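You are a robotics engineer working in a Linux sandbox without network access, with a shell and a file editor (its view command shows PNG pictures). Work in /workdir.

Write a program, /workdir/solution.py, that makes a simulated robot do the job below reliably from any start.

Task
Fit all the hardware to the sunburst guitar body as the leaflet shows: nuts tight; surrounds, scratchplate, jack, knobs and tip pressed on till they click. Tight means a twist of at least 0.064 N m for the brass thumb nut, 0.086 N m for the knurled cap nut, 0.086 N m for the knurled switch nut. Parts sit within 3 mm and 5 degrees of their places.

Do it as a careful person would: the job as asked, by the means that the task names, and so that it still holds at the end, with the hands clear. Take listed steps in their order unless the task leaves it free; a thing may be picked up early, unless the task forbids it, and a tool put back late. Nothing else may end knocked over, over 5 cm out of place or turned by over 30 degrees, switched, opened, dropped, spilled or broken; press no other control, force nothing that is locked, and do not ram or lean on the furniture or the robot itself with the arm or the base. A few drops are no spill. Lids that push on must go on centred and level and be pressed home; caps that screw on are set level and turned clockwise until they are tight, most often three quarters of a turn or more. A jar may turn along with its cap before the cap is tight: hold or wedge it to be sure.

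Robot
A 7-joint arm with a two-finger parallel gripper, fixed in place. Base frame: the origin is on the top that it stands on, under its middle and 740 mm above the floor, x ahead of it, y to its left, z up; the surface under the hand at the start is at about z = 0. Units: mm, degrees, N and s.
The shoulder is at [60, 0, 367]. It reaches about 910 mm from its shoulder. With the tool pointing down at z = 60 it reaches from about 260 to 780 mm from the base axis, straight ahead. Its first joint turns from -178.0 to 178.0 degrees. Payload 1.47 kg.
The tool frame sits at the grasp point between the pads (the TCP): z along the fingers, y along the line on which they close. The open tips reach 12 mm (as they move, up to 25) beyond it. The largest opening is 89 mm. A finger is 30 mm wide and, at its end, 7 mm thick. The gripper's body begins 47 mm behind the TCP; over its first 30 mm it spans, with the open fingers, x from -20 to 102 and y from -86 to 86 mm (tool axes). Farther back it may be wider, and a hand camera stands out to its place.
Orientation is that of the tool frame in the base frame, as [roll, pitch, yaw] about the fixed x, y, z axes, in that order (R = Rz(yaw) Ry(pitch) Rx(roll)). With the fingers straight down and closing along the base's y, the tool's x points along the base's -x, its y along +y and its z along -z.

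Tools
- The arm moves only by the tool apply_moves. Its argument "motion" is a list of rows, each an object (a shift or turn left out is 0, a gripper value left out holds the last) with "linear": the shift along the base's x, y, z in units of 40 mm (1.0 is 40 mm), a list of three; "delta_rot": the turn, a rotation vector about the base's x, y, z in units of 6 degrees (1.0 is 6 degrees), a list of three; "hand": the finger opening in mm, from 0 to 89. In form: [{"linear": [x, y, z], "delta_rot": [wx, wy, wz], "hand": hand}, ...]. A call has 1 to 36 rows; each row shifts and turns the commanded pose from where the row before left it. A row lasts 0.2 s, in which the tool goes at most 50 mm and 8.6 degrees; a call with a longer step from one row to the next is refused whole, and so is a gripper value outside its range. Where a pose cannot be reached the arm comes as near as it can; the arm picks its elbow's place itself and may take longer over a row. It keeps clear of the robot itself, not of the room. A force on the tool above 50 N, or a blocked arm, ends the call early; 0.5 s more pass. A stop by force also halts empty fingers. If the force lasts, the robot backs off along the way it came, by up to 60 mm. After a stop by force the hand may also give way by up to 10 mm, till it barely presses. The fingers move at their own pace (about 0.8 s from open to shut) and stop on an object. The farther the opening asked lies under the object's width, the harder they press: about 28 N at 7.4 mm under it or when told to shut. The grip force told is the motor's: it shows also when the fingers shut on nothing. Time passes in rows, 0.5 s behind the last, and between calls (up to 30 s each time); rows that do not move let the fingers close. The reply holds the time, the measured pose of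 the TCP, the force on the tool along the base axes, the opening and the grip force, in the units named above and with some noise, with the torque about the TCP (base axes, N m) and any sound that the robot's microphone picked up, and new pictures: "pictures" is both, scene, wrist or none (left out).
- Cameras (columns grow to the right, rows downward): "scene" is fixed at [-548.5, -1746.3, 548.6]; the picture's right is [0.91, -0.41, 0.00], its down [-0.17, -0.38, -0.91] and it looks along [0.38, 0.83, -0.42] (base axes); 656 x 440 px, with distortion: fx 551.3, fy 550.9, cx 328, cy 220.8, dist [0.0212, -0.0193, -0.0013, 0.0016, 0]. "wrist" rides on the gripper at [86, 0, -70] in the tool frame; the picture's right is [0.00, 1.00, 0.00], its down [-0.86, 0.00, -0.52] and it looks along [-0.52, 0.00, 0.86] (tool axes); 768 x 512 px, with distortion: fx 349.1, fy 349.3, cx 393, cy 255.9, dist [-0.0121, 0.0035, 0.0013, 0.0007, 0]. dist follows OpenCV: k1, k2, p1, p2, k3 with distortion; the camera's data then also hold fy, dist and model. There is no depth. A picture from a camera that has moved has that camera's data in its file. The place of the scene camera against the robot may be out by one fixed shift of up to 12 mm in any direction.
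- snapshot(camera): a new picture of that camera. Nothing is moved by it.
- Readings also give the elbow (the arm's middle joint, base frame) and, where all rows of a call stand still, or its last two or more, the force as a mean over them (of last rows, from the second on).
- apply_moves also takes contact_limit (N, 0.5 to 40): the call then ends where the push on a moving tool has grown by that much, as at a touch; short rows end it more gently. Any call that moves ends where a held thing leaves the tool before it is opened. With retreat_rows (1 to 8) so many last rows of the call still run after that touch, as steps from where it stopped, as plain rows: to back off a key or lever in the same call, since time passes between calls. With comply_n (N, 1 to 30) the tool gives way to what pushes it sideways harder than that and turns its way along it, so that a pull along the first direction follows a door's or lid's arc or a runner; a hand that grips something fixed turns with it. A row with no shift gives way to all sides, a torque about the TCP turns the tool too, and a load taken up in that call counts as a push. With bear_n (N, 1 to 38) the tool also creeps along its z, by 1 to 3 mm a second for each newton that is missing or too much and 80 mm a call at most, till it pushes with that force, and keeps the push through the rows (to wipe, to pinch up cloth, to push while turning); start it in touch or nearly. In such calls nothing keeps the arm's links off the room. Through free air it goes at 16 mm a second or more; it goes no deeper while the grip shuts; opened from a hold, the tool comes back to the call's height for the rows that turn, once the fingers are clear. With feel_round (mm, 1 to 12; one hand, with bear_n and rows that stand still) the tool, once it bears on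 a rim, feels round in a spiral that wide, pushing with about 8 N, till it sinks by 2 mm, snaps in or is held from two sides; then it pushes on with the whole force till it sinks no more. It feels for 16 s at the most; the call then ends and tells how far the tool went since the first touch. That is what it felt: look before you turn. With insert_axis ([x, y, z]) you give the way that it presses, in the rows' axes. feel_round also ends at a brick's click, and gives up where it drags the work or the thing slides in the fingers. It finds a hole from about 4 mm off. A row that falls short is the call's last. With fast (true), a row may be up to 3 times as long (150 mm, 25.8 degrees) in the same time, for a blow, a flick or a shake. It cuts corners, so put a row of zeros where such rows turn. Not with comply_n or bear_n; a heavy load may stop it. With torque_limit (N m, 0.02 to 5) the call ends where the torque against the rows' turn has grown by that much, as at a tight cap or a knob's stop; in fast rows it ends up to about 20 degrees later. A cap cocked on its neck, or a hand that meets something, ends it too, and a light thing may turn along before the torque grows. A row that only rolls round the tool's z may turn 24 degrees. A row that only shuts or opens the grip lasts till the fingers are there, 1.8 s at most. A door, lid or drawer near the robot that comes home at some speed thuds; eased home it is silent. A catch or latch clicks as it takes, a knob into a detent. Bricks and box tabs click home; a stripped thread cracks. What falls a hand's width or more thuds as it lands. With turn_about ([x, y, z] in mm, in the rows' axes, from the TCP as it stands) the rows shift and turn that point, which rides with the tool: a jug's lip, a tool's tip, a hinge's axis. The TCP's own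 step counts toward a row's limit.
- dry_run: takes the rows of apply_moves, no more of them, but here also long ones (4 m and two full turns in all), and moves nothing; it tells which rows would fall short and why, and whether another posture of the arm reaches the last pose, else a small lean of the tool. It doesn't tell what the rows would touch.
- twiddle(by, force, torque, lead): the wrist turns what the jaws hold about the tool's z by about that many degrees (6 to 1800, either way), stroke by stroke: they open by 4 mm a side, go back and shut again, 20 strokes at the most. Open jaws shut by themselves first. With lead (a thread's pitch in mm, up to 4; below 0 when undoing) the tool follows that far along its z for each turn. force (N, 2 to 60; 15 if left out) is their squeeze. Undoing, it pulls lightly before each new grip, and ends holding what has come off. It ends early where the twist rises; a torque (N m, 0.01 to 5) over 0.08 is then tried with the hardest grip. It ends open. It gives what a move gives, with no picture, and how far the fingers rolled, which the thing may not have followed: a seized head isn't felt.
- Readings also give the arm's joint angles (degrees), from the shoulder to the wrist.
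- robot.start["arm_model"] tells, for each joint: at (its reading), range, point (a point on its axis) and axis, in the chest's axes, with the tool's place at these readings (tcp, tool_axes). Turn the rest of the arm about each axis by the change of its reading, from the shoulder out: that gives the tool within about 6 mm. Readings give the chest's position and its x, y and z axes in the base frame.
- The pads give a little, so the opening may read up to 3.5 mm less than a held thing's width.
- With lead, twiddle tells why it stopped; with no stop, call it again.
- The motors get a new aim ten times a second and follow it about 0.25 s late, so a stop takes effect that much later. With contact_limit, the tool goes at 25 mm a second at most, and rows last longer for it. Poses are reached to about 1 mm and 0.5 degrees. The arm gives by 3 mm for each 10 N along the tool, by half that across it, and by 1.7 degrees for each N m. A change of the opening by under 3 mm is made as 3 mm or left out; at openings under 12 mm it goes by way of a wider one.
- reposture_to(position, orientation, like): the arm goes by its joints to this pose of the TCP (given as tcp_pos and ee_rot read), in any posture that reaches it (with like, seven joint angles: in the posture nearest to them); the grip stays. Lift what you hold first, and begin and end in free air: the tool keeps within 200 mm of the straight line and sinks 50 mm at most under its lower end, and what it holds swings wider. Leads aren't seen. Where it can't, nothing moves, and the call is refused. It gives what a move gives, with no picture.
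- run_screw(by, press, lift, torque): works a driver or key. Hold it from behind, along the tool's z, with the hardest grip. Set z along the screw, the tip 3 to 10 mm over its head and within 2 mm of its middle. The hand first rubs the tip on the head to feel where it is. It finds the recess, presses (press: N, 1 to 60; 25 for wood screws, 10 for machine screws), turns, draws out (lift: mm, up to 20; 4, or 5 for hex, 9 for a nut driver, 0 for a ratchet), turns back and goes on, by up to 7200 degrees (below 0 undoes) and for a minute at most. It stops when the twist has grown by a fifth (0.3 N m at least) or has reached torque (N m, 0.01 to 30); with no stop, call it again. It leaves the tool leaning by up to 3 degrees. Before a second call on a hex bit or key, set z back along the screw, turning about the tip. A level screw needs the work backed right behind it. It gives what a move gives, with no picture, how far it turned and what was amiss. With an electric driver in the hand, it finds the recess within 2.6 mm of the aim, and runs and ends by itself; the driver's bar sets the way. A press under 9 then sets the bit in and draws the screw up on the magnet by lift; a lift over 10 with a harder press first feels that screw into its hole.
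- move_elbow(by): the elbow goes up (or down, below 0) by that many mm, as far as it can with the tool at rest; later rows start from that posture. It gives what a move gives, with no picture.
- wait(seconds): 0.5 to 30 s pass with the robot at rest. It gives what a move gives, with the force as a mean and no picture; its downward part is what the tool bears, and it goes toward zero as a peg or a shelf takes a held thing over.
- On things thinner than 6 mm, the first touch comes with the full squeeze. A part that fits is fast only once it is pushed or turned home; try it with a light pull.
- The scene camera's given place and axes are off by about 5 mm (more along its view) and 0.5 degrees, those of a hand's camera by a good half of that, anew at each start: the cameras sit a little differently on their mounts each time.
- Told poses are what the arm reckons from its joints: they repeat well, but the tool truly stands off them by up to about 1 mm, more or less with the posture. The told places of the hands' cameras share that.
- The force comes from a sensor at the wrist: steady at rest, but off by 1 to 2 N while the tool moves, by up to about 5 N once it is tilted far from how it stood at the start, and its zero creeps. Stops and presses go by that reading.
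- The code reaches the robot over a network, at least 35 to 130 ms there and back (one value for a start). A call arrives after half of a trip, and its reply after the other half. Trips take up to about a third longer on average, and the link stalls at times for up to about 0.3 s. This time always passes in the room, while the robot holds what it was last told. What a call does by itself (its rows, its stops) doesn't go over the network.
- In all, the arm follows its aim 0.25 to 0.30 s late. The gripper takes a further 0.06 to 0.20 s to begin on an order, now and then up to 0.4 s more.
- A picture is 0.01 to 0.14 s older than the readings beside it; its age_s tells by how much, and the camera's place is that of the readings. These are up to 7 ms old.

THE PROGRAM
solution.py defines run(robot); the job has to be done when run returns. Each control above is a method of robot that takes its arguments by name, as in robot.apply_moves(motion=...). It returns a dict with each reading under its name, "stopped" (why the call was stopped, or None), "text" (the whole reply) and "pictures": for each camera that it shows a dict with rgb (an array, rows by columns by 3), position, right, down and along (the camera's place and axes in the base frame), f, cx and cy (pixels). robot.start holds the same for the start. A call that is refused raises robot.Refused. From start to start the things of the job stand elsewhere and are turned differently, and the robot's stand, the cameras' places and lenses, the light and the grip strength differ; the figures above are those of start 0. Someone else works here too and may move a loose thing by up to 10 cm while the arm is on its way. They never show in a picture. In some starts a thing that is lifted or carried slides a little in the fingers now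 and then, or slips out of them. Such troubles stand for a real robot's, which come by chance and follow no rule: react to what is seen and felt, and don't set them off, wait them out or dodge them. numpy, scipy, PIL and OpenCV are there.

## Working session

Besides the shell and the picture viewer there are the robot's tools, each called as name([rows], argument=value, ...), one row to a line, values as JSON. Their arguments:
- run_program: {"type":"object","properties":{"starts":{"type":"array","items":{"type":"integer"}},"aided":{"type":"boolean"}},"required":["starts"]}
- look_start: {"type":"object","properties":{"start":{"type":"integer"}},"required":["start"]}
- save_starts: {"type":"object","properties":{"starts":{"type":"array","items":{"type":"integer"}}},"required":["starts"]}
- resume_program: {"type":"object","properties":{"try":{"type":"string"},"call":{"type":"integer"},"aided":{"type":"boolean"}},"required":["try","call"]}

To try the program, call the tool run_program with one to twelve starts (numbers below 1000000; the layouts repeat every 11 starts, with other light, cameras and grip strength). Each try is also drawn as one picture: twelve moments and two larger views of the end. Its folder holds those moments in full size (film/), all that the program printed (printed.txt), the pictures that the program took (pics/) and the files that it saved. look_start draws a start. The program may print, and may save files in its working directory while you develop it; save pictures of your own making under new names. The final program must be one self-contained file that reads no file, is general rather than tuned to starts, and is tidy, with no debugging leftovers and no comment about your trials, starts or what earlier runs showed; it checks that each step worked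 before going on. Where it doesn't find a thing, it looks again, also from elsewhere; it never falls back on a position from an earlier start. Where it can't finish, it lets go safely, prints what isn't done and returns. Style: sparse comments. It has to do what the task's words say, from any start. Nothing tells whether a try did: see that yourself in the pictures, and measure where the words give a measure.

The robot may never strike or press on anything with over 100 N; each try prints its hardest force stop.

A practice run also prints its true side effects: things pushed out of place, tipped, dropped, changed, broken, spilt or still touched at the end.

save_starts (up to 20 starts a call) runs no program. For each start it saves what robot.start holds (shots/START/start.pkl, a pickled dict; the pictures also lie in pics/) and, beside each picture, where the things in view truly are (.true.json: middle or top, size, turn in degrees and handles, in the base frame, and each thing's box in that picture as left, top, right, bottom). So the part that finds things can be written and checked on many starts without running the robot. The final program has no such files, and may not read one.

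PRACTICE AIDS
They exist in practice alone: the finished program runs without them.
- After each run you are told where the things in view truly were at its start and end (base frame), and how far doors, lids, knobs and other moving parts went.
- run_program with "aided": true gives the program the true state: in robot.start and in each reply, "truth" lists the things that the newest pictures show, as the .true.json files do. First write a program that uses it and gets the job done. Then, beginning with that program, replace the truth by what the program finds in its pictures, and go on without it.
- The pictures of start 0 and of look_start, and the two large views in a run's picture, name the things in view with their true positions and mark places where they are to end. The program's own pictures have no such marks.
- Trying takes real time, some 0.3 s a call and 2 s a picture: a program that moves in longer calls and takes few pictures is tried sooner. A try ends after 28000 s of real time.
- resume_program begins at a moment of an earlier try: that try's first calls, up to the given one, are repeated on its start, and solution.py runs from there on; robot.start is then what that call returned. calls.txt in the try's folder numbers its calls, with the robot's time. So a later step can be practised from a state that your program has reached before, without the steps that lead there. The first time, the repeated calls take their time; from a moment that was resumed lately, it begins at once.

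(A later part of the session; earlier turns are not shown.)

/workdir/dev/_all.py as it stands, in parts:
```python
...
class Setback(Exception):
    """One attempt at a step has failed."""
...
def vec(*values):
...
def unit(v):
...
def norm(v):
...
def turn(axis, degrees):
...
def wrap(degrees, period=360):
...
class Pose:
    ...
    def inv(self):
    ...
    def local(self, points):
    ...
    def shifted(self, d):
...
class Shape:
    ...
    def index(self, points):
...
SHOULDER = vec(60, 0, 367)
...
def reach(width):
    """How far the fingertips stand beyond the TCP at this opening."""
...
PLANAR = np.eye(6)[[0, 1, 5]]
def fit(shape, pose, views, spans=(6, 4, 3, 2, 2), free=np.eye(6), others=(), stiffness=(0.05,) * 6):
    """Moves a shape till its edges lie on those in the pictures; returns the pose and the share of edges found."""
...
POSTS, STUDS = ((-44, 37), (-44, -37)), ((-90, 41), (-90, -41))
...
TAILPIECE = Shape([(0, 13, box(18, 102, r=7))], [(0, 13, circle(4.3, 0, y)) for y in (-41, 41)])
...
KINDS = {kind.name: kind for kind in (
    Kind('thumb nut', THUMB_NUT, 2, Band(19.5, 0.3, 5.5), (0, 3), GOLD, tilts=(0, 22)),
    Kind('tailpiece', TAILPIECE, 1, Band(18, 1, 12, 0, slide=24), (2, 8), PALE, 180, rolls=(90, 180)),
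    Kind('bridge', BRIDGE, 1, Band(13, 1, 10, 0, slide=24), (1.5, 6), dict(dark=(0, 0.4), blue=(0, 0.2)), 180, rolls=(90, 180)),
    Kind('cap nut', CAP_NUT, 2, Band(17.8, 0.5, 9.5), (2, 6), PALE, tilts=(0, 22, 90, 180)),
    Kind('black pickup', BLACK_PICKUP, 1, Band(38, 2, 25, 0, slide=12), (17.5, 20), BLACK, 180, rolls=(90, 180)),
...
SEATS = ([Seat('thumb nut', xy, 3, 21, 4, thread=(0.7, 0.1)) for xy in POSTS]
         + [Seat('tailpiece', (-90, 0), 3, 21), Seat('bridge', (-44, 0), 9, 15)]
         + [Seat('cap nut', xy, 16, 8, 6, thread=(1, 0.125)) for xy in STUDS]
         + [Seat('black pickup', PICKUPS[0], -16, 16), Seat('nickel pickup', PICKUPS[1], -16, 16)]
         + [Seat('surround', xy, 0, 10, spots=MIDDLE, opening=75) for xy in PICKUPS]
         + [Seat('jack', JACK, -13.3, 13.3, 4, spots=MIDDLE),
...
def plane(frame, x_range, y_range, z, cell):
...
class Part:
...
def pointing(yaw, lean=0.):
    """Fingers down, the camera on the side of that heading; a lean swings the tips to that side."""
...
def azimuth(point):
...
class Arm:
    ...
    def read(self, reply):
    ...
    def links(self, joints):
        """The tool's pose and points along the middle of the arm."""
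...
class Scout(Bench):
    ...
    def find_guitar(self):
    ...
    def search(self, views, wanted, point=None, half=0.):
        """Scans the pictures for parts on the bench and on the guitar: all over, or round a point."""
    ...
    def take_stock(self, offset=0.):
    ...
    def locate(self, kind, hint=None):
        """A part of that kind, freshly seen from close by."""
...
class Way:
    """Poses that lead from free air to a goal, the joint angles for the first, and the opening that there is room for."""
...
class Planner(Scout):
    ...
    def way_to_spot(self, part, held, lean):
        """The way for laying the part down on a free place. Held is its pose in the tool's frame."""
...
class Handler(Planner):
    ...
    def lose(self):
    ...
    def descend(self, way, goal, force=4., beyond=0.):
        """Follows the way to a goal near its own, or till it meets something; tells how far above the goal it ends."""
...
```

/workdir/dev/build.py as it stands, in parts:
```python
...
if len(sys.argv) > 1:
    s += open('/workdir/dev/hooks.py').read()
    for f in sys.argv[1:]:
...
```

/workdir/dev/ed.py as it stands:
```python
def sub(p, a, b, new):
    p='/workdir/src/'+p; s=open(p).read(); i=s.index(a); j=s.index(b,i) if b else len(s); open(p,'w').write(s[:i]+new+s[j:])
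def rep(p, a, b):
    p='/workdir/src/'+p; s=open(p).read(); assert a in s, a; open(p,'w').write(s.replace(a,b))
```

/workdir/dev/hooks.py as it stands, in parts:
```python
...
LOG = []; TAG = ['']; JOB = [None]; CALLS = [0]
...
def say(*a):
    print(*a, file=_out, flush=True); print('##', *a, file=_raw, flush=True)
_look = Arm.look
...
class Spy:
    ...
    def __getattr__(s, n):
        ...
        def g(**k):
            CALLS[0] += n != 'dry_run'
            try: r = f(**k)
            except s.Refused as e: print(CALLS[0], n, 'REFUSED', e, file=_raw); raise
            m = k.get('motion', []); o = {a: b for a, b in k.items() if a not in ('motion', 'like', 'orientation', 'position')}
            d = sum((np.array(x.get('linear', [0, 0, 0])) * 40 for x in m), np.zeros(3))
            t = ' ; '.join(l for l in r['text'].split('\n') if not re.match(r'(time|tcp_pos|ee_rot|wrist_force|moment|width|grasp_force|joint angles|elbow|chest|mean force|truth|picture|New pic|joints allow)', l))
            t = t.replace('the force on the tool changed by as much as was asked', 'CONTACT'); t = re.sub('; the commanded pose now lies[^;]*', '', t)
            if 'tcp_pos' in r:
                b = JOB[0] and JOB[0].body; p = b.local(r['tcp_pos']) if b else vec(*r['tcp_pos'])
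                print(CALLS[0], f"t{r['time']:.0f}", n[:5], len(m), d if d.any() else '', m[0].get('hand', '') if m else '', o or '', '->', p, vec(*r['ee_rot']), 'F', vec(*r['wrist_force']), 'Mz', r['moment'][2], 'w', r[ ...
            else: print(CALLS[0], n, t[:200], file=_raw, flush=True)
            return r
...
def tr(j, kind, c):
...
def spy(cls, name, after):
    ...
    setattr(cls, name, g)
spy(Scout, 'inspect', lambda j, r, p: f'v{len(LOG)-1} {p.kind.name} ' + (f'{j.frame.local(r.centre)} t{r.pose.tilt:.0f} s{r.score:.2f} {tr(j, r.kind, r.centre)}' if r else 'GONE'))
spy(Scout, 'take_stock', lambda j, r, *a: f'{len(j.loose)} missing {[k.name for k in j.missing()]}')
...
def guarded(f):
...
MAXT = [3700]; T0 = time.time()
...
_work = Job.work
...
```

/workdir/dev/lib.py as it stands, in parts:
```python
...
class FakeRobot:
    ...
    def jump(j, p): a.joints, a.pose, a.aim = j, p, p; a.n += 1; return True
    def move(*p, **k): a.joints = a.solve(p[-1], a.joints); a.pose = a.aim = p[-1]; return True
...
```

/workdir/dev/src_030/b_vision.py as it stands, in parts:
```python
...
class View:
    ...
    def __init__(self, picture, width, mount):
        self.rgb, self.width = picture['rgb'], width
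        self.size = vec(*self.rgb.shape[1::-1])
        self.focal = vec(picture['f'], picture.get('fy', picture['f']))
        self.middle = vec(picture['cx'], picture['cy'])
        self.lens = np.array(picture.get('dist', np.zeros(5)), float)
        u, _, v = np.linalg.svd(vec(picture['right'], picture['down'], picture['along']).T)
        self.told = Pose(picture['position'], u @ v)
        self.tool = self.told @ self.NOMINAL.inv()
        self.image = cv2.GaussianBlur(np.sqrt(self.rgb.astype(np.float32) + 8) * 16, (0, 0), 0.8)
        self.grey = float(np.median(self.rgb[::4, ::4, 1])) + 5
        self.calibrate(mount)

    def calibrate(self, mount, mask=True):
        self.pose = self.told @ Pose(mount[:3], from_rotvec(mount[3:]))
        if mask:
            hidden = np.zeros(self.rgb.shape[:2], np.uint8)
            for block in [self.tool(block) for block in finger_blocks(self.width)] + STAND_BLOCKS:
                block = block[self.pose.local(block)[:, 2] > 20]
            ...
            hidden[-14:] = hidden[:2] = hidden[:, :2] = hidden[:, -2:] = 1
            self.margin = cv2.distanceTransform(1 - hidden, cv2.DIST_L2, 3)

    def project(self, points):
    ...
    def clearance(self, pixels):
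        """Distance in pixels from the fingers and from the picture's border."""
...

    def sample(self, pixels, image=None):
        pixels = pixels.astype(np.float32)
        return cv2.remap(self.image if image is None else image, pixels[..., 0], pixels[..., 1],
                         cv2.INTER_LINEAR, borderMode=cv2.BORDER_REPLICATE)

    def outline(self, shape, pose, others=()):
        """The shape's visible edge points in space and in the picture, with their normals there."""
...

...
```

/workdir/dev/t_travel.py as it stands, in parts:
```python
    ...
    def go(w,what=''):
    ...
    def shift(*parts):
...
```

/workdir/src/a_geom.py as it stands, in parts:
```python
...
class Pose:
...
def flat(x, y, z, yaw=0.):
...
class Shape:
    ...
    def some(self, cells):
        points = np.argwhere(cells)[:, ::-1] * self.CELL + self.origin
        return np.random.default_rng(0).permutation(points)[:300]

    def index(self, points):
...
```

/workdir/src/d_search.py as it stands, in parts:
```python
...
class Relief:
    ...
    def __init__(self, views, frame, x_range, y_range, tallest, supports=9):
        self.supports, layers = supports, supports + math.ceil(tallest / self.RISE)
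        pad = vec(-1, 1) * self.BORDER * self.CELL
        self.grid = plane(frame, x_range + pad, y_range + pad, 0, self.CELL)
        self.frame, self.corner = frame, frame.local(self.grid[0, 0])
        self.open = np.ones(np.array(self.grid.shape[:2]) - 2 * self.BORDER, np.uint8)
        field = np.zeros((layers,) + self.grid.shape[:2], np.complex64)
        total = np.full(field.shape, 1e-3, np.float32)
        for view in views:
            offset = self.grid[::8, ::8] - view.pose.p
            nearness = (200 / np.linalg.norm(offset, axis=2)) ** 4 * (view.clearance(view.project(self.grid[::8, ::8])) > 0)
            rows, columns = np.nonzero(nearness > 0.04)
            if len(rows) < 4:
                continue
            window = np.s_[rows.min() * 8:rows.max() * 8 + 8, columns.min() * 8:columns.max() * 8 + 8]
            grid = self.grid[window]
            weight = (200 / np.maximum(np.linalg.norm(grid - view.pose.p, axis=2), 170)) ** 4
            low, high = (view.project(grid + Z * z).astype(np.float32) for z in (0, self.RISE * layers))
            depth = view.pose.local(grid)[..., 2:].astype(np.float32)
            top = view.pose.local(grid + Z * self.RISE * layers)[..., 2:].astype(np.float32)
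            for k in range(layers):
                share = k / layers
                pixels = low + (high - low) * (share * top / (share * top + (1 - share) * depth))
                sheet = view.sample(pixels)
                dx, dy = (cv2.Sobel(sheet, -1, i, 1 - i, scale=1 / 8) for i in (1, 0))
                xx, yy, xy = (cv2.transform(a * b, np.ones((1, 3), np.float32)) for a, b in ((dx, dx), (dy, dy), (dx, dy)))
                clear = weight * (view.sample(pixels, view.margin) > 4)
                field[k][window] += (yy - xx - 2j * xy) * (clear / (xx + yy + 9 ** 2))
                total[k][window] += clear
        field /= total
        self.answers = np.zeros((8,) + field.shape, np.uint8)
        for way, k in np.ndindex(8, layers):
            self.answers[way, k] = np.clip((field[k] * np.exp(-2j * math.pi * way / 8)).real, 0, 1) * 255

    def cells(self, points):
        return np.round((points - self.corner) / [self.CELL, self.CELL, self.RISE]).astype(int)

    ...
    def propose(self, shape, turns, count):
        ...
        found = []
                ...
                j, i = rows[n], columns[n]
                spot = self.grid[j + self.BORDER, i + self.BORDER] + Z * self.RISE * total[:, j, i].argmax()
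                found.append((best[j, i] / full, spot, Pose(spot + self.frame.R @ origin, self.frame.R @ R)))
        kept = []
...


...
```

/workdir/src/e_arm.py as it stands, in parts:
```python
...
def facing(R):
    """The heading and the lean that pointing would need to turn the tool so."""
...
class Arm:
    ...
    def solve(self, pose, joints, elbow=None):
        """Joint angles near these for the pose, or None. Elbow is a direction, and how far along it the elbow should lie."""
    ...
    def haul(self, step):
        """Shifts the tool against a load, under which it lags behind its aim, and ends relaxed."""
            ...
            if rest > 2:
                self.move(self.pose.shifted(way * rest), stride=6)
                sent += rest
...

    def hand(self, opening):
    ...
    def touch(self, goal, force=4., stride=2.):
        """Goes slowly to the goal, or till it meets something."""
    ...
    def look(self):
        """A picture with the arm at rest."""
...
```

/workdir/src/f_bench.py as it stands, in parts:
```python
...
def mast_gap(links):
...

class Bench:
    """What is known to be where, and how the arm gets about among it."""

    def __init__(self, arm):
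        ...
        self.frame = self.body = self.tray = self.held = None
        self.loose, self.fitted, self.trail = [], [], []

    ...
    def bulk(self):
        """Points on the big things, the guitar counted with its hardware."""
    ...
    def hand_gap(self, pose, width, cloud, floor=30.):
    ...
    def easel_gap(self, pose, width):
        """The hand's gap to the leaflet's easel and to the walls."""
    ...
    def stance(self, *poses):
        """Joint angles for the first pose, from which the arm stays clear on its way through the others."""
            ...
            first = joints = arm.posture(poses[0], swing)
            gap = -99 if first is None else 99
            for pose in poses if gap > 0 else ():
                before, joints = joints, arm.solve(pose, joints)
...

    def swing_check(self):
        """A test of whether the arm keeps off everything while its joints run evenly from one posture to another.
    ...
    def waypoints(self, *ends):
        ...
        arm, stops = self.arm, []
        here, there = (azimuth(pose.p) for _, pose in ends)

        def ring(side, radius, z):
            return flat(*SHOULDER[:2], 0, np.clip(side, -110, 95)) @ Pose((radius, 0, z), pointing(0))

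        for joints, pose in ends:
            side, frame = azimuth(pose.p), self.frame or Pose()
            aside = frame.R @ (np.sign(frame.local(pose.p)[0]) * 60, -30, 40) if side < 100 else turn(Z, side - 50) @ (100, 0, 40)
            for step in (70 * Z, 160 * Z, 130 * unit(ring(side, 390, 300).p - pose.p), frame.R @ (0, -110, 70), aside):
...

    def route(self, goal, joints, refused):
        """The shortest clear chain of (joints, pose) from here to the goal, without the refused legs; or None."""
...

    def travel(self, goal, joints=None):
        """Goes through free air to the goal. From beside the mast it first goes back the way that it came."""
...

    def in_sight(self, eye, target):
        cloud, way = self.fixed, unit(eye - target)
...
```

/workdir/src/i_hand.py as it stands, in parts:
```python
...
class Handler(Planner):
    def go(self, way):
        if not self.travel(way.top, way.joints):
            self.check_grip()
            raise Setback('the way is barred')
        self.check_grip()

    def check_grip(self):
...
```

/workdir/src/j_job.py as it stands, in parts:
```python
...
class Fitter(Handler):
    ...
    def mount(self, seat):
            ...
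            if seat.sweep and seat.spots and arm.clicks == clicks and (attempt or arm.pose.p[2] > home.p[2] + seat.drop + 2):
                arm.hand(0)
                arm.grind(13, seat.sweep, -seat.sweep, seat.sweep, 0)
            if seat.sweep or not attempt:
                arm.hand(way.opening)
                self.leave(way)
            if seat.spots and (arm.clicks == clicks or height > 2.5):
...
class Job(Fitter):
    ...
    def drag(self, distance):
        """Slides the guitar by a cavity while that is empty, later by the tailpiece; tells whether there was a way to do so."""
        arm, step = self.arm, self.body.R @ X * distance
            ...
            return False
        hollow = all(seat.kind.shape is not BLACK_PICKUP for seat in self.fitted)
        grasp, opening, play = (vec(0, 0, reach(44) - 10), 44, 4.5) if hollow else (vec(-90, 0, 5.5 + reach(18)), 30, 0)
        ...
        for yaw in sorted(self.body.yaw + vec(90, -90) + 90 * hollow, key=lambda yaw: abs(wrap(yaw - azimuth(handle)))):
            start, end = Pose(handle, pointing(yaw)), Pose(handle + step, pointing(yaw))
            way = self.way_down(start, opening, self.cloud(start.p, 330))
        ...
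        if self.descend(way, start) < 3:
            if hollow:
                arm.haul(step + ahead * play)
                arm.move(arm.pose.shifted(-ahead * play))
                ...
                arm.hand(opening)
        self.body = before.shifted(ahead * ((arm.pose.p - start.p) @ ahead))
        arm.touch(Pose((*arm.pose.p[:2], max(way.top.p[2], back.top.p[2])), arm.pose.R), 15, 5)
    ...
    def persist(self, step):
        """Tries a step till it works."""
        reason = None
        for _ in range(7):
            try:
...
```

```bash
cd /workdir && cat dev/t_stock.py && cat > /tmp/e2.py <<'E'
exec(open('/workdir/dev/ed.py').read())
sub('d_search.py',"""        self.supports, layers = supports, supports + math.ceil""","""    def cells(self, points):""","""        self.supports, layers = supports, supports + math.ceil(tallest / self.RISE)
        pad = vec(-1, 1) * self.BORDER * self.CELL
        self.frame, self.corner = frame, vec(x_range[0] + pad[0], y_range[0] + pad[0], 0)
        knots = plane(frame, x_range + pad + 1.5 * self.CELL, y_range + pad + 1.5 * self.CELL, 0, 4 * self.CELL)
        size = 4 * np.array(knots.shape[:2])
        self.open = np.ones(size - 2 * self.BORDER, np.uint8)
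        self.answers = np.zeros((8, layers, *size), np.uint8)

        def spread(values):
            return cv2.resize(values.astype(np.float32), None, fx=4, fy=4)

        patches = []
        for view in views:
            nearness = (200 / np.maximum(np.linalg.norm(knots - view.pose.p, axis=2), 170)) ** 4
            rows, columns = np.nonzero((nearness > 0.04) & (view.clearance(view.project(knots)) > 0))
            if len(rows) > 15:
                a, b, c, d = rows.min(), rows.max() + 1, columns.min(), columns.max() + 1
                patches.append((view, knots[a:b, c:d], spread(nearness[a:b, c:d]), np.s_[4 * a:4 * b, 4 * c:4 * d]))
        for k in range(layers):
            field, total = np.zeros(size, np.complex64), np.full(size, 1e-3, np.float32)
            for view, points, weight, window in patches:
                pixels = spread(view.project(points + Z * self.RISE * k))
                sheet = view.sample(pixels)
                dx, dy = (cv2.Sobel(sheet, -1, i, 1 - i, scale=1 / 8) for i in (1, 0))
                xx, yy, xy = (cv2.transform(a * b, np.ones((1, 3), np.float32)) for a, b in ((dx, dx), (dy, dy), (dx, dy)))
                clear = weight * (view.sample(pixels, view.margin) > 4)
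                field[window] += (yy - xx - 2j * xy) * (clear / (xx + yy + 9 ** 2))
                total[window] += clear
            field /= total
            for way in range(8):
                self.answers[way, k] = np.clip((field * np.complex64(np.exp(-2j * math.pi * way / 8))).real, 0, 1) * 255

""")
rep('d_search.py',"""                spot = self.grid[j + self.BORDER, i + self.BORDER] + Z * self.RISE * total[:, j, i].argmax()
""","""                spot = self.frame(self.corner + vec(i + self.BORDER, j + self.BORDER, 0) * self.CELL + Z * self.RISE * total[:, j, i].argmax())
""")
rep('b_vision.py',"""        self.image = cv2.GaussianBlur(np.sqrt(self.rgb.astype(np.float32) + 8) * 16, (0, 0), 0.8)
""","""        self.image = cv2.GaussianBlur(np.sqrt(self.rgb.astype(np.float32) + 8) * 2048, (0, 0), 0.8).astype(np.uint16)
""")
rep('b_vision.py',"cv2.distanceTransform(1 - hidden, cv2.DIST_L2, 3)","np.clip(np.ceil(cv2.distanceTransform(1 - hidden, cv2.DIST_L2, 3) - 0.1), 0, 255).astype(np.uint8)")
sub('b_vision.py',"    def sample(self, pixels, image=None):","    def outline(",'''    def sample(self, pixels, image=None):
        if image is None:
            return self.sample(pixels, self.image) * np.float32(1 / 128)
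        return cv2.remap(image, pixels.astype(np.float32), None, cv2.INTER_LINEAR, borderMode=cv2.BORDER_REPLICATE)

''')
E
cp -r src dev/src_032; python3 /tmp/e2.py; python3 -c "
import numpy as np,cv2
print(np.__version__,cv2.__version__,(np.ones(3,np.uint16)*np.float32(1/128)).dtype)"
```

```text
exec(open('/workdir/dev/lib.py').read())
import sys
cv2.setNumThreads(1)
for s in map(int,sys.argv[1:]):
    t0=time.time()
    V,G=survey(s); V=V[6:]; a=fake_arm(s); b=Planner(a); b.settle(G); b.survey=lambda o:list(V); b.look_round=lambda *a:[]; a.hand=lambda w:0
    b.take_stock(); A=[polish(p,nearest_views(V,p.centre,5)) for p in b.loose]; T=truth_parts(s); o=[]
    pickle.dump(([(p.kind.name,p.pose.p,p.pose.R,p.merit) for p in A],b.tray.pose.p,b.tray.pose.R,b.white),open(f'/workdir/dev/found{s}.pkl','wb'))
    for p in A:
        t=min([t for t in T if t['kind']==p.kind.name],key=lambda t:norm(vec(*t['centre'])-p.centre)); d=norm(vec(*t['centre'])-p.centre)
        if d>4.5 or abs(t['tilt']-p.pose.tilt)>7 or p.score<0.35: o.append(f"{p.kind.name} d{d:.1f} t{p.pose.tilt:.0f}/{t['tilt']} f{p.score:.2f}")
    print(s,len(A),f'{time.time()-t0:.0f}s',' | '.join(o))
2.3.5 4.12.0 float32
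```

```bash
cd /workdir && mkdir -p dev/found_bak && cp dev/found*.pkl dev/found_bak/ && cat >> dev/t_stock.py <<'E'
import resource; print('peak MB',resource.getrusage(resource.RUSAGE_SELF).ru_maxrss//1000)
E
(OMP_NUM_THREADS=1 python3 dev/t_stock.py 0 1 2 3 4 > /tmp/s1.txt 2>&1 &); OMP_NUM_THREADS=1 python3 dev/t_stock.py 5 6 7 8 9 10; sleep 5; cat /tmp/s1.txt
```

```text
5 20 59s 
6 20 57s tip d1.6 t97/90 f0.41
7 20 53s 
8 20 53s 
9 20 52s 
10 20 47s 
peak MB 557
0 20 56s jack d1.8 t0/0 f0.35
1 20 68s black pickup d0.9 t0/0 f0.34 | washer d1.1 t0/14 f0.38 | switch nut d2.1 t17/0 f0.40 | jack d1.6 t0/0 f0.34 | cap nut d1.9 t0/0 f0.35
2 20 67s nickel pickup d1.2 t0/0 f0.34 | black knob d1.2 t11/0 f0.37 | gold knob d1.7 t0/0 f0.34 | jack d2.3 t0/0 f0.32
3 20 48s 
4 20 51s jack d1.4 t0/0 f0.33
peak MB 560
```

```bash
cd /workdir && cat > /tmp/e3.py <<'E'
exec(open('/workdir/dev/ed.py').read())
rep('a_geom.py',"""        points = np.argwhere(cells)[:, ::-1] * self.CELL + self.origin
        return np.random.default_rng(0).permutation(points)[:300]
""","""        chosen = np.random.default_rng(0).permutation(np.flatnonzero(cells))[:300]
        return np.transpose(np.unravel_index(chosen, cells.shape))[:, ::-1] * self.CELL + self.origin
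""")
sub('f_bench.py','''    def travel(self, goal, joints=None):''','''    def in_sight(''','''    def follow(self, goal, joints):
        """Takes the best route to the goal that the arm accepts."""
        arm, refused, stalls = self.arm, [], self.arm.stalls
        while len(refused) < 6 and arm.stalls == stalls:
            stops = self.route(goal, joints, refused)
            if not stops:
                break
            for stop in stops:
                here = arm.joints, arm.pose
                if not arm.jump(*stop):
                    refused.append(vec(here[0], stop[0]))
                    break
                self.trail = self.trail[-12:] + [here]
            else:
                return True
        return False

    def retrace(self, cramped):
        """Goes back the way that the arm came, for as long as its posture is cramped."""
        arm = self.arm
        while self.trail and cramped():
            joints, pose = self.trail.pop()
            if self.hand_gap(pose, arm.width, self.bulk()) > 15 and self.swing_check()(arm.joints, joints):
                arm.jump(joints, pose)

    def twisted(self):
        return abs(self.arm.joints[2]) > 40 or abs(self.arm.joints[4]) > 80

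    def untwist(self):
        """Gets out of a twisted posture: the way it came or, failing that, straight into the open."""
        arm = self.arm
        self.retrace(self.twisted)
        if self.twisted() and mast_gap(arm.links(arm.joints)[1]) > 30:
            open_air = ring(azimuth(arm.pose.p), 420, 320)
            poses = Pose((*arm.pose.p[:2], 320), arm.pose.R), Pose(open_air.p, arm.pose.R), open_air
            if all(self.easel_gap(pose, arm.width) > 25 for pose in poses):
                arm.move(*poses, stride=5, contact_limit=15)

    def travel(self, goal, joints=None):
        """Goes through free air to the goal; tells whether it got there."""
        arm = self.arm
        joints = self.stance(goal) if joints is None else joints
        if joints is None:
            return False
        self.retrace(lambda: mast_gap(arm.links(arm.joints)[1]) < 30)
        if self.follow(goal, joints):
            return True
        if self.twisted():
            self.untwist()
            return self.follow(goal, joints)
        return False

''')
rep('f_bench.py',"""        def ring(side, radius, z):
            return flat(*SHOULDER[:2], 0, np.clip(side, -110, 95)) @ Pose((radius, 0, z), pointing(0))

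""","")
rep('f_bench.py',"""        here, there = (azimuth(pose.p) for _, pose in ends)

""","""        here, there = (azimuth(pose.p) for _, pose in ends)
""")
rep('f_bench.py',"""class Bench:
""","""def ring(side, radius, z):
    return flat(*SHOULDER[:2], 0, np.clip(side, -110, 95)) @ Pose((radius, 0, z), pointing(0))


class Bench:
""")
rep('f_bench.py',"self.loose, self.fitted, self.trail = [], [], []","self.loose, self.fitted, self.trail, self.dead_ends = [], [], [], []")
rep('f_bench.py',"""            gap = -99 if first is None else 99
""","""            gap = -99 if first is None or any(np.abs(first - end).max() < 12 for end in self.dead_ends) else 99
""")
rep('i_hand.py',"""        if not self.travel(way.top, way.joints):
            self.check_grip()
""","""        if not self.travel(way.top, way.joints):
            self.dead_ends.append(way.joints)
            self.check_grip()
""")
rep('j_job.py',"""        \"\"\"Tries a step till it works.\"\"\"
        reason = None
""","""        \"\"\"Tries a step till it works.\"\"\"
        reason, self.dead_ends = None, []
""")
E
python3 /tmp/e3.py; OMP_NUM_THREADS=1 python3 /tmp/t3.py
```

```text
imports 92 92
lib 136 162
log 167 283
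views 28 278 283
relief 4 382 382
scan 20 38 383 383
```

```bash
cd /workdir && cat > /tmp/e4.py <<'E'
exec(open('/workdir/dev/ed.py').read())
rep('j_job.py',"by a cavity while that is empty, later by the tailpiece","by the tailpiece or, till that is on, by the two posts")
sub('j_job.py',"""        hollow = all(""","""            start, end = Pose(handle""","""        bare = all(seat.kind.shape is not TAILPIECE for seat in self.fitted)
        x, tips, width = (POSTS[0][0], 12, 78) if bare else (STUDS[0][0], 5.5, 18)
        grasp, opening = vec(x, 0, tips + reach(width)), width + 11
        handle, moved, ahead = self.body(grasp), self.body.shifted(step), unit(step)
        for yaw in sorted(self.body.yaw + vec(90, -90) + 90 * bare, key=lambda yaw: abs(wrap(yaw - azimuth(handle)))):
""")
sub('j_job.py',"""            if hollow:
""","""        self.body = before.shifted""","""            arm.hand(0)
            if abs(arm.width - width) < 4:
                arm.haul(step)
            arm.hand(opening)
""")
rep('e_arm.py',"self.move(self.pose.shifted(way * rest), stride=6)","self.move(self.pose.shifted(way * rest), stride=5, contact_limit=36)")
E
python3 /tmp/e4.py
python3 - <<'E'
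p='/workdir/dev/hooks.py'; s=open(p).read()
s=s.replace(" if n != 'apply_moves' else '', file=_raw",", file=_raw")
s=s.replace("t = re.sub('; the commanded pose now lies[^;]*', '', t)","t = re.sub('; the commanded pose [^;]*|stops so far[^;]*;?', '', t)")
s+='''
spy(Handler, 'tip_over', lambda j, r, p: f'{p.kind.name} {p.shape.high}')
spy(Bench, 'untwist', lambda j, r: f'{j.arm.joints}')
START = int(re.search(r'start(\\d+)', os.getcwd()).group(1))
'''
s=s.replace("f'v{len(LOG)-1} {p.kind.name} ' + (f'{j.frame.local(r.centre)}","f'v{len(LOG)-1} {p.kind.name} ' + (f'{\"\" if r.kind is r.kind.upright else \"ROLL%d\" % r.kind.upright.toppled.index(r.kind)} {j.frame.local(r.centre)}")
open(p,'w').write(s)
E
cat > dev/x13.py <<'E'
MAXT[0] = 1300
def expA(j):
    a, K = j.arm, KINDS['washer']; j.find_guitar(); j.take_stock(); j.shift(j.locate(K)); part = None
    for lean, pre, shut in [(0, 0, 29), (0, 10, 29), (12, 0, 29), (22, 0, 29), (0, 0, 25), (12, 8, 29)] * 3:
        part = part or j.locate(K)
        yaw = azimuth(part.centre); R = pointing(yaw, lean); tip = reach(31.6)
        low = part.centre * [1, 1, 0] + turn(Z, yaw) @ X * (-2.5 if lean else 0)
        tool = Pose(low - R @ ((-15 if lean else 0), 0, tip), R)
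        if lean and tool([15, 0, tip])[2] < 0: tool = Pose(part.centre * [1, 1, 0] + turn(Z, yaw) @ X * (-2.5) - R @ (15, 0, tip), R)
        top = tool.shifted(Z * 55); way = Way([top, tool], j.stance(top, tool), 40); a.hand(40); j.go(way)
        pose, score = fit(part.shape, part.pose, [a.look()], (7, 5, 3, 2), PLANAR, (), (1.,) * 6)
        goal = tool.shifted(pose.p - part.pose.p); part.pose = pose
        h = j.descend(way, goal, beyond=4)
        if pre: a.touch(a.pose.shifted(-Z * 6), pre, 0.8)
        z0, st = a.pose.p[2], a.stalls; a.hand(shut); w1, z1 = a.width, a.pose.p[2]
        a.move(top, stride=5, contact_limit=8); w2, st = a.width, a.stalls - st
        far = ring(yaw + 30, 400, 200); j.travel(far); j.go(way); w3 = a.width
        v = a.look(); held = Part(K, a.pose @ goal.inv() @ part.pose); s = fit(K.shape, held.pose, [v], (4, 3, 2))
        say('WASHER', (lean, pre, shut), f'h{h:.1f} dz{z1 - z0:.1f} w {w1} {w2} {w3} stalls {st} held s{s[1]:.2f} t{s[0].tilt:.0f} z{s[0].p[2]:.0f}', tr(j, K, held.centre))
        j.descend(way, goal, 3); a.hand(44); a.move(top, stride=10)
        if s[1] < 0.35: part = None
def expB(j):
    a = j.arm; j.find_guitar(); j.take_stock(); a.hand(24)
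    q = vec(-23, -19, 60, 151, 152, -66, -45); goal = Pose((101.1, -280.8, 85.3), pointing(5, -28))
    for k in range(2):
        j.travel(ring(0, 420, 320)); tool = Pose((235.9, -43.7, 87.1), pointing(-84.8, 48.2)); q0 = a.solve(tool, vec(11.7, 51.7, 35., 156.3, 104.1, -65.4, 36.3))
        say('in', j.travel(tool, q0), a.joints); a.move(tool.shifted(-Z * 20), tool)
        if k: j.trail = []
        say('out', j.travel(goal), a.joints)
def expD(j):
    a = j.arm; _fetch = j.fetch; dropped = []
    def fetch(seat):
        way = _fetch(seat)
        if seat not in dropped:
            dropped.append(seat); held = j.held; w = j.way_to_spot(Part(held.kind, a.pose @ held.pose), held.pose, 0); j.go(w)
            side = facing(a.pose.R)[0]; R = turn(turn(Z, side) @ X, (62, 75)[START % 2] * np.sign(wrap(azimuth(a.pose.p) - side) + 1e-3) * -1) @ a.pose.R
            for R in (R, turn(turn(Z, side) @ X, 62) @ a.pose.R, turn(turn(Z, side) @ X, -62) @ a.pose.R, pointing(side, 60)):
                if j.travel(Pose(a.pose.p * [1, 1, 0] + Z * 125, R)): break
            a.hand(a.width + 25); j.lose(); a.hand(89); raise Setback('INJECTED drop')
        return way
    j.fetch = fetch; _work(j)
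if START in (2, 13): Job.work = expA
elif START == 7: Job.work = expB
elif START == 1: SEATS[:] = [SEATS[1]]
else:
    Job.work = expD; SEATS[3].place.p[2] = 3; SEATS[3].entry = 21
    SEATS[:] = [SEATS[i] for i in {0: (6, 7, 2), 11: (3, 2, 8), 5: (7, 6, 3), 8: (2, 8, 6)}[START]]
run = guarded(run)
E
python3 dev/build.py dev/x13.py && OMP_NUM_THREADS=1 N=4 python3 dev/t_travel.py 1
```

```text
1 8s black pickup t0 0>0 | the guitar did not slide | bridge t0 -10>-10
```

run_program(starts=[2,13,7,1,0,11,5,8], aided=true)

```text
start 2: the program ran to its end; ended at 682 s after 377 calls; force stops 1, the hardest at 50 N; side effects: none; picture: runs/033_start2/film.png
truly, at the start (base frame, mm): guitar bridge middle [580.0, -50.0, 7.0], turned -49.0 degrees; guitar tailpiece middle [367.0, 14.0, 7.0], turned -90.0 degrees; nickel humbucker middle [183.0, 563.0, 13.0], turned -166.0 degrees; black humbucker middle [274.0, 681.0, 13.0], turned 120.0 degrees; blue block battery middle [496.0, 9.0, 9.0], turned 6.0 degrees; black switch washer middle [313.0, -154.0, 18.0], turned -90.0 degrees; knurled cap nut middle [253.0, -87.0, 16.0], turned -106.0 degrees; brass thumb nut middle [199.0, -135.0, 13.0], turned -87.0 degrees; knurled cap nut middle [257.0, -127.0, 16.0], turned -97.0 degrees; cream scratchplate middle [470.0, -168.0, 7.0], turned 138.0 degrees; knurled switch nut middle [300.0, -68.0, 14.0], turned -94.0 degrees; amber switch tip middle [144.0, -127.0, 6.0], turned -165.0 degrees; gold volume knob middle [528.0, -62.0, 8.0], turned 23.0 degrees; gold volume knob middle [369.0, -241.0, 8.0], turned 86.0 degrees; black tone knob middle [489.0, -125.0, 8.0], turned 26.0 degrees; black tone knob middle [344.0, -94.0, 18.0], turned 94.0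 degrees
truly, at the end (base frame, mm): guitar bridge middle [580.0, -50.0, 7.0], turned -49.0 degrees; guitar tailpiece middle [367.0, 14.0, 7.0], turned -90.0 degrees; nickel humbucker middle [183.0, 563.0, 13.0], turned -166.0 degrees; black humbucker middle [274.0, 681.0, 13.0], turned 120.0 degrees; blue block battery middle [496.0, 9.0, 9.0], turned 6.0 degrees; black switch washer middle [429.0, -214.0, 1.0], turned 6.0 degrees; brass thumb nut middle [207.0, -84.0, 13.0], turned -85.0 degrees; knurled cap nut middle [253.0, -87.0, 16.0], turned -106.0 degrees; brass thumb nut middle [199.0, -135.0, 13.0], turned -87.0 degrees; knurled cap nut middle [257.0, -127.0, 16.0], turned -97.0 degrees; cream scratchplate middle [471.0, -168.0, 7.0], turned 138.0 degrees; knurled switch nut middle [300.0, -68.0, 14.0], turned -94.0 degrees; amber switch tip middle [144.0, -127.0, 6.0], turned -165.0 degrees; gold volume knob middle [528.0, -62.0, 8.0], turned 23.0 degrees; gold volume knob middle [369.0, -241.0, 8.0], turned 86.0 degrees; black tone knob middle [489.0, -125.0, 8.0], turned 26.0 degrees
Not fitted: thumb nut, thumb nut, tailpiece, bridge, cap nut, cap nut, black pickup, nickel pickup, surround, surround, jack, battery, scratchplate, washer, switch nut, gold knob, gold knob, black knob, black knob, tip.

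start 13: the program ran to its end; ended at 664 s after 372 calls; force stops 0; side effects: none; picture: runs/033_start13/film.png
truly, at the start (base frame, mm): guitar bridge middle [580.0, -50.0, 7.0], turned -49.0 degrees; guitar tailpiece middle [367.0, 14.0, 7.0], turned -90.0 degrees; blue block battery middle [496.0, 9.0, 9.0], turned 6.0 degrees; black switch washer middle [313.0, -154.0, 18.0], turned -90.0 degrees; knurled cap nut middle [253.0, -87.0, 16.0], turned -106.0 degrees; brass thumb nut middle [199.0, -135.0, 13.0], turned -87.0 degrees; knurled cap nut middle [257.0, -127.0, 16.0], turned -97.0 degrees; cream pickup surround middle [447.0, 671.0, 4.0], turned -11.0 degrees; cream scratchplate middle [470.0, -168.0, 7.0], turned 138.0 degrees; knurled switch nut middle [300.0, -68.0, 14.0], turned -94.0 degrees; amber switch tip middle [144.0, -127.0, 6.0], turned -165.0 degrees; gold volume knob middle [528.0, -62.0, 8.0], turned 23.0 degrees; gold volume knob middle [369.0, -241.0, 8.0], turned 86.0 degrees; black tone knob middle [489.0, -125.0, 8.0], turned 26.0 degrees; black tone knob middle [344.0, -94.0, 18.0], turned 94.0 degrees; round jack cup middle [276.0, -9.0, 11.0], turned -56.0 degrees
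truly, at the end (base frame, mm): guitar bridge middle [580.0, -50.0, 7.0], turned -49.0 degrees; guitar tailpiece middle [367.0, 14.0, 7.0], turned -90.0 degrees; blue block battery middle [496.0, 9.0, 9.0], turned 6.0 degrees; black switch washer middle [443.0, -237.0, 1.0], turned 4.0 degrees; brass thumb nut middle [207.0, -84.0, 13.0], turned -85.0 degrees; knurled cap nut middle [253.0, -87.0, 16.0], turned -106.0 degrees; brass thumb nut middle [199.0, -135.0, 13.0], turned -87.0 degrees; knurled cap nut middle [257.0, -127.0, 16.0], turned -97.0 degrees; cream pickup surround middle [447.0, 671.0, 4.0], turned -11.0 degrees; cream scratchplate middle [470.0, -168.0, 7.0], turned 138.0 degrees; knurled switch nut middle [300.0, -68.0, 14.0], turned -94.0 degrees; amber switch tip middle [144.0, -127.0, 6.0], turned -165.0 degrees; gold volume knob middle [528.0, -62.0, 8.0], turned 23.0 degrees; gold volume knob middle [369.0, -241.0, 8.0], turned 86.0 degrees; black tone knob middle [489.0, -125.0, 8.0], turned 26.0 degrees; black tone knob middle [344.0, -94.0, 18.0], turned 94.0 degrees
Not fitted: thumb nut, thumb nut, tailpiece, bridge, cap nut, cap nut, black pickup, nickel pickup, surround, surround, jack, battery, scratchplate, washer, switch nut, gold knob, gold knob, black knob, black knob, tip.

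start 7: the program ran to its end; ended at 191 s after 94 calls; force stops 0; side effects: none; picture: runs/033_start7/film.png
truly, at the start (base frame, mm): guitar bridge middle [205.0, -82.0, 7.0], turned -87.0 degrees; guitar tailpiece middle [618.0, -120.0, 7.0], turned 53.0 degrees; blue block battery middle [405.0, -93.0, 9.0], turned -104.0 degrees; black switch washer middle [313.0, -254.0, 18.0], turned -90.0 degrees; brass thumb nut middle [209.0, -174.0, 13.0], turned -121.0 degrees; knurled cap nut middle [352.0, -160.0, 16.0], turned -76.0 degrees; knurled cap nut middle [294.0, -206.0, 16.0], turned -74.0 degrees; cream pickup surround middle [336.0, 457.0, 4.0], turned 25.0 degrees; cream scratchplate middle [462.0, -241.0, 7.0], turned -112.0 degrees; knurled switch nut middle [279.0, -146.0, 14.0], turned -83.0 degrees; amber switch tip middle [482.0, -76.0, 6.0], turned 67.0 degrees; gold volume knob middle [239.0, -60.0, 12.0], turned -175.0 degrees; gold volume knob middle [354.0, -241.0, 21.0], turned 133.0 degrees; black tone knob middle [160.0, -230.0, 8.0], turned -156.0 degrees; black tone knob middle [311.0, -99.0, 8.0], turned 91.0 degrees; round jack cup middle [458.0, -259.0, 24.0], turned 54.0 degrees
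truly, at the end (base frame, mm): guitar bridge middle [205.0, -82.0, 7.0], turned -87.0 degrees; guitar tailpiece middle [618.0, -120.0, 7.0], turned 53.0 degrees; blue block battery middle [405.0, -93.0, 9.0], turned -104.0 degrees; black switch washer middle [313.0, -254.0, 18.0], turned -90.0 degrees; brass thumb nut middle [209.0, -174.0, 13.0], turned -121.0 degrees; knurled cap nut middle [352.0, -160.0, 16.0], turned -76.0 degrees; knurled cap nut middle [294.0, -206.0, 16.0], turned -74.0 degrees; cream scratchplate middle [462.0, -241.0, 7.0], turned -112.0 degrees; knurled switch nut middle [279.0, -146.0, 14.0], turned -83.0 degrees; gold volume knob middle [239.0, -60.0, 12.0], turned -175.0 degrees; gold volume knob middle [354.0, -241.0, 21.0], turned 133.0 degrees; black tone knob middle [160.0, -230.0, 8.0], turned -156.0 degrees; black tone knob middle [311.0, -99.0, 8.0], turned 91.0 degrees; round jack cup middle [458.0, -259.0, 24.0], turned 54.0 degrees; purple plug middle [176.0, -376.0, 10.0], turned 63.0 degrees; black plug middle [176.0, -423.0, 10.0], turned 57.0 degrees
Not fitted: thumb nut, thumb nut, tailpiece, bridge, cap nut, cap nut, black pickup, nickel pickup, surround, surround, jack, battery, scratchplate, washer, switch nut, gold knob, gold knob, black knob, black knob, tip.

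start 1: the program ran to its end; ended at 697 s after 249 calls; force stops 0; side effects: none; picture: runs/033_start1/film.png
truly, at the start (base frame, mm): guitar bridge middle [205.0, -130.0, 7.0], turned -88.0 degrees; guitar tailpiece middle [360.0, -165.0, 7.0], turned 89.0 degrees; blue block battery middle [405.0, -396.0, 9.0], turned -112.0 degrees; knurled cap nut middle [249.0, -249.0, 19.0], turned -102.0 degrees; brass thumb nut middle [151.0, -290.0, 13.0], turned -103.0 degrees; knurled cap nut middle [217.0, -286.0, 16.0], turned -114.0 degrees; cream pickup surround middle [505.0, 427.0, 4.0], turned -58.0 degrees; cream scratchplate middle [518.0, -228.0, 7.0], turned 132.0 degrees; knurled switch nut middle [295.0, -229.0, 14.0], turned -79.0 degrees; amber switch tip middle [409.0, -116.0, 6.0], turned -67.0 degrees; gold volume knob middle [336.0, -387.0, 8.0], turned -106.0 degrees; gold volume knob middle [266.0, -178.0, 18.0], turned 87.0 degrees; black tone knob middle [368.0, -219.0, 8.0], turned -25.0 degrees; black tone knob middle [427.0, -328.0, 8.0], turned -58.0 degrees; round jack cup middle [396.0, -267.0, 11.0], turned -20.0 degrees; guitar body leaflet middle [546.0, 110.0, 133.0], turned -90.0 degrees
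truly, at the end (base frame, mm): guitar bridge middle [205.0, -130.0, 7.0], turned -88.0 degrees; guitar tailpiece middle [360.0, -165.0, 7.0], turned 89.0 degrees; blue block battery middle [405.0, -396.0, 9.0], turned -112.0 degrees; brass thumb nut middle [175.0, -232.0, 13.0], turned -100.0 degrees; knurled cap nut middle [249.0, -249.0, 19.0], turned -102.0 degrees; brass thumb nut middle [244.0, 181.0, 51.0], turned 11.0 degrees; knurled cap nut middle [217.0, -286.0, 16.0], turned -114.0 degrees; cream pickup surround middle [50.0, 294.0, 4.0], turned -169.0 degrees; cream scratchplate middle [518.0, -228.0, 7.0], turned 132.0 degrees; knurled switch nut middle [295.0, -229.0, 14.0], turned -79.0 degrees; amber switch tip middle [409.0, -116.0, 6.0], turned -67.0 degrees; gold volume knob middle [336.0, -387.0, 8.0], turned -106.0 degrees; gold volume knob middle [266.0, -178.0, 18.0], turned 87.0 degrees; black tone knob middle [368.0, -219.0, 8.0], turned -25.0 degrees; black tone knob middle [427.0, -328.0, 8.0], turned -58.0 degrees; round jack cup middle [396.0, -267.0, 11.0], turned -20.0 degrees
All the hardware is fitted.

start 0: the program ran to its end; ended at 1313 s after 590 calls; force stops 0; side effects: none; picture: runs/033_start0/film.png
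truly, at the start (base frame, mm): guitar bridge middle [36.0, -245.0, 7.0], turned 120.0 degrees; guitar tailpiece middle [370.0, -140.0, 7.0], turned -91.0 degrees; nickel humbucker middle [291.0, 432.0, 13.0], turned 80.0 degrees; blue block battery middle [528.0, -243.0, 9.0], turned 82.0 degrees; black switch washer middle [313.0, -304.0, 18.0], turned -90.0 degrees; brass thumb nut middle [283.0, -239.0, 13.0], turned -81.0 degrees; knurled cap nut middle [261.0, -200.0, 23.0], turned -90.0 degrees; brass thumb nut middle [210.0, -280.0, 13.0], turned -93.0 degrees; knurled cap nut middle [246.0, -272.0, 16.0], turned -85.0 degrees; cream pickup surround middle [470.0, 500.0, 4.0], turned 28.0 degrees; cream scratchplate middle [451.0, -272.0, 7.0], turned 104.0 degrees; knurled switch nut middle [330.0, -199.0, 17.0], turned -86.0 degrees; amber switch tip middle [524.0, -305.0, 6.0], turned -138.0 degrees; gold volume knob middle [459.0, -293.0, 21.0], turned 173.0 degrees; gold volume knob middle [265.0, -151.0, 8.0], turned 129.0 degrees; black tone knob middle [552.0, -139.0, 8.0], turned -115.0 degrees
truly, at the end (base frame, mm): guitar bridge middle [36.0, -245.0, 7.0], turned 120.0 degrees; guitar tailpiece middle [370.0, -140.0, 7.0], turned -91.0 degrees; nickel humbucker middle [-33.0, 522.0, 13.0], turned 100.0 degrees; black humbucker middle [335.0, 118.0, 42.0], turned 90.0 degrees; blue block battery middle [528.0, -243.0, 9.0], turned 82.0 degrees; black switch washer middle [313.0, -304.0, 18.0], turned -90.0 degrees; brass thumb nut middle [283.0, -239.0, 13.0], turned -81.0 degrees; knurled cap nut middle [261.0, -200.0, 23.0], turned -90.0 degrees; brass thumb nut middle [210.0, -280.0, 13.0], turned -93.0 degrees; knurled cap nut middle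 [246.0, -272.0, 16.0], turned -85.0 degrees; cream pickup surround middle [470.0, 500.0, 4.0], turned 28.0 degrees; cream scratchplate middle [451.0, -272.0, 7.0], turned 104.0 degrees; gold volume knob middle [459.0, -293.0, 21.0], turned 173.0 degrees; gold volume knob middle [265.0, -151.0, 8.0], turned 129.0 degrees; black tone knob middle [552.0, -139.0, 8.0], turned -115.0 degrees; black tone knob middle [157.0, -250.0, 8.0], turned 125.0 degrees
CRASH ion.py", line 2208, in look2
    if a.reply['time'] > MAXT[0]: raise RuntimeError('dev time limit')
                                  ^^^^^^^^^^^^^^^^^^^^^^^^^^^^^^^^^^^^
RuntimeError: dev time limit

start 11: the program ran to its end; ended at 1082 s after 522 calls; force stops 0; side effects: none; picture: runs/033_start11/film.png
truly, at the start (base frame, mm): guitar bridge middle [36.0, -245.0, 7.0], turned 120.0 degrees; guitar tailpiece middle [370.0, -140.0, 7.0], turned -91.0 degrees; nickel humbucker middle [291.0, 432.0, 13.0], turned 80.0 degrees; blue block battery middle [528.0, -243.0, 9.0], turned 82.0 degrees; black switch washer middle [313.0, -304.0, 18.0], turned -90.0 degrees; brass thumb nut middle [283.0, -239.0, 13.0], turned -81.0 degrees; knurled cap nut middle [261.0, -200.0, 23.0], turned -90.0 degrees; brass thumb nut middle [210.0, -280.0, 13.0], turned -93.0 degrees; knurled cap nut middle [246.0, -272.0, 16.0], turned -85.0 degrees; cream pickup surround middle [470.0, 500.0, 4.0], turned 28.0 degrees; cream scratchplate middle [451.0, -272.0, 7.0], turned 104.0 degrees; knurled switch nut middle [330.0, -199.0, 17.0], turned -86.0 degrees; amber switch tip middle [524.0, -305.0, 6.0], turned -138.0 degrees; gold volume knob middle [459.0, -293.0, 21.0], turned 173.0 degrees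; gold volume knob middle [265.0, -151.0, 8.0], turned 129.0 degrees; black tone knob middle [552.0, -139.0, 8.0], turned -115.0 degrees
truly, at the end (base frame, mm): guitar bridge middle [29.0, -383.0, 7.0], turned 76.0 degrees; guitar tailpiece middle [370.0, -140.0, 7.0], turned -91.0 degrees; nickel humbucker middle [291.0, 432.0, 13.0], turned 80.0 degrees; blue block battery middle [528.0, -243.0, 9.0], turned 82.0 degrees; black switch washer middle [313.0, -304.0, 18.0], turned -90.0 degrees; brass thumb nut middle [283.0, -239.0, 13.0], turned -81.0 degrees; knurled cap nut middle [261.0, -200.0, 23.0], turned -90.0 degrees; brass thumb nut middle [210.0, -280.0, 13.0], turned -93.0 degrees; knurled cap nut middle [246.0, -272.0, 16.0], turned -85.0 degrees; cream pickup surround middle [470.0, 500.0, 4.0], turned 28.0 degrees; cream scratchplate middle [451.0, -272.0, 7.0], turned 104.0 degrees; knurled switch nut middle [330.0, -199.0, 17.0], turned -86.0 degrees; gold volume knob middle [459.0, -293.0, 21.0], turned 173.0 degrees; gold volume knob middle [265.0, -151.0, 8.0], turned 129.0 degrees; black tone knob middle [552.0, -139.0, 8.0], turned -115.0 degrees; black tone knob middle [157.0, -250.0, 8.0], turned 125.0 degrees
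Stopped: the fingers have no room at the bridge.
Not fitted: bridge, tailpiece, surround.

start 5: the program ran to its end; ended at 1309 s after 601 calls; force stops 0; side effects: none; picture: runs/033_start5/film.png
truly, at the start (base frame, mm): guitar bridge middle [269.0, 80.0, 7.0], turned 143.0 degrees; guitar tailpiece middle [550.0, 295.0, 7.0], turned 4.0 degrees; nickel humbucker middle [-58.0, 475.0, 13.0], turned 167.0 degrees; black humbucker middle [-275.0, 478.0, 13.0], turned 128.0 degrees; blue block battery middle [500.0, 242.0, 9.0], turned 133.0 degrees; black switch washer middle [458.0, 31.0, 15.0], turned -43.0 degrees; brass thumb nut middle [341.0, 52.0, 13.0], turned -46.0 degrees; knurled cap nut middle [348.0, 2.0, 19.0], turned -67.0 degrees; brass thumb nut middle [378.0, -61.0, 13.0], turned -47.0 degrees; knurled cap nut middle [400.0, -30.0, 23.0], turned -45.0 degrees; cream pickup surround middle [-23.0, 673.0, 4.0], turned -161.0 degrees; cream scratchplate middle [539.0, 107.0, 7.0], turned -48.0 degrees; knurled switch nut middle [417.0, 72.0, 14.0], turned -40.0 degrees; amber switch tip middle [493.0, 200.0, 6.0], turned -72.0 degrees; gold volume knob middle [305.0, -78.0, 8.0], turned -18.0 degrees; gold volume knob middle [367.0, 104.0, 18.0], turned -63.0 degrees
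truly, at the end (base frame, mm): guitar bridge middle [276.0, -279.0, 7.0], turned -47.0 degrees; guitar tailpiece middle [550.0, 295.0, 7.0], turned 4.0 degrees; nickel humbucker middle [217.0, 257.0, 42.0], turned 135.0 degrees; black humbucker middle [153.0, 321.0, 42.0], turned 135.0 degrees; blue block battery middle [500.0, 242.0, 9.0], turned 133.0 degrees; black switch washer middle [458.0, 31.0, 15.0], turned -43.0 degrees; brass thumb nut middle [341.0, 52.0, 13.0], turned -46.0 degrees; knurled cap nut middle [348.0, 2.0, 19.0], turned -67.0 degrees; brass thumb nut middle [378.0, -61.0, 13.0], turned -47.0 degrees; knurled cap nut middle [400.0, -30.0, 23.0], turned -45.0 degrees; cream scratchplate middle [539.0, 107.0, 7.0], turned -48.0 degrees; gold volume knob middle [305.0, -78.0, 8.0], turned -18.0 degrees; gold volume knob middle [367.0, 104.0, 18.0], turned -63.0 degrees; black tone knob middle [461.0, 113.0, 12.0], turned 133.0 degrees; black tone knob middle [315.0, -111.0, 8.0], turned 24.0 degrees; round jack cup middle [566.0, 163.0, 11.0], turned 167.0 degrees
CRASH ion.py", line 2208, in look2
    if a.reply['time'] > MAXT[0]: raise RuntimeError('dev time limit')
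                                  ^^^^^^^^^^^^^^^^^^^^^^^^^^^^^^^^^^^^
RuntimeError: dev time limit

start 8: the program ran to its end; ended at 788 s after 297 calls; force stops 0; side effects: none; picture: runs/033_start8/film.png
truly, at the start (base frame, mm): guitar bridge middle [310.0, 128.0, 7.0], turned 142.0 degrees; guitar tailpiece middle [375.0, 141.0, 7.0], turned 137.0 degrees; black humbucker middle [-74.0, 633.0, 13.0], turned 114.0 degrees; blue block battery middle [578.0, 331.0, 9.0], turned -144.0 degrees; black switch washer middle [436.0, 6.0, 18.0], turned -45.0 degrees; brass thumb nut middle [337.0, -40.0, 16.0], turned -37.0 degrees; knurled cap nut middle [363.0, 28.0, 16.0], turned -39.0 degrees; knurled cap nut middle [389.0, -20.0, 19.0], turned -50.0 degrees; cream scratchplate middle [559.0, 114.0, 7.0], turned 51.0 degrees; knurled switch nut middle [363.0, 80.0, 21.0], turned -45.0 degrees; amber switch tip middle [409.0, 83.0, 16.0], turned -65.0 degrees; gold volume knob middle [563.0, 181.0, 8.0], turned -73.0 degrees; gold volume knob middle [462.0, -20.0, 8.0], turned -156.0 degrees; black tone knob middle [556.0, 41.0, 8.0], turned 161.0 degrees; black tone knob middle [563.0, 361.0, 8.0], turned -106.0 degrees; round jack cup middle [453.0, 229.0, 11.0], turned 177.0 degrees
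truly, at the end (base frame, mm): guitar bridge middle [310.0, 128.0, 7.0], turned 142.0 degrees; guitar tailpiece middle [111.0, -48.0, 7.0], turned 148.0 degrees; nickel humbucker middle [-4.0, 565.0, 13.0], turned -69.0 degrees; black humbucker middle [-74.0, 633.0, 13.0], turned 114.0 degrees; blue block battery middle [578.0, 331.0, 9.0], turned -144.0 degrees; black switch washer middle [436.0, 6.0, 18.0], turned -45.0 degrees; brass thumb nut middle [337.0, -40.0, 16.0], turned -37.0 degrees; knurled cap nut middle [363.0, 28.0, 16.0], turned -39.0 degrees; brass thumb nut middle [316.0, 6.0, 13.0], turned -36.0 degrees; knurled cap nut middle [389.0, -20.0, 19.0], turned -50.0 degrees; cream scratchplate middle [559.0, 114.0, 7.0], turned 51.0 degrees; knurled switch nut middle [363.0, 80.0, 21.0], turned -45.0 degrees; gold volume knob middle [563.0, 181.0, 8.0], turned -73.0 degrees; gold volume knob middle [462.0, -20.0, 8.0], turned -156.0 degrees; black tone knob middle [556.0, 41.0, 8.0], turned 161.0 degrees; round jack cup middle [453.0, 229.0, 11.0], turned 177.0 degrees
Stopped: the fingers have no room at the tailpiece.
Not fitted: tailpiece, surround, black pickup.
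```

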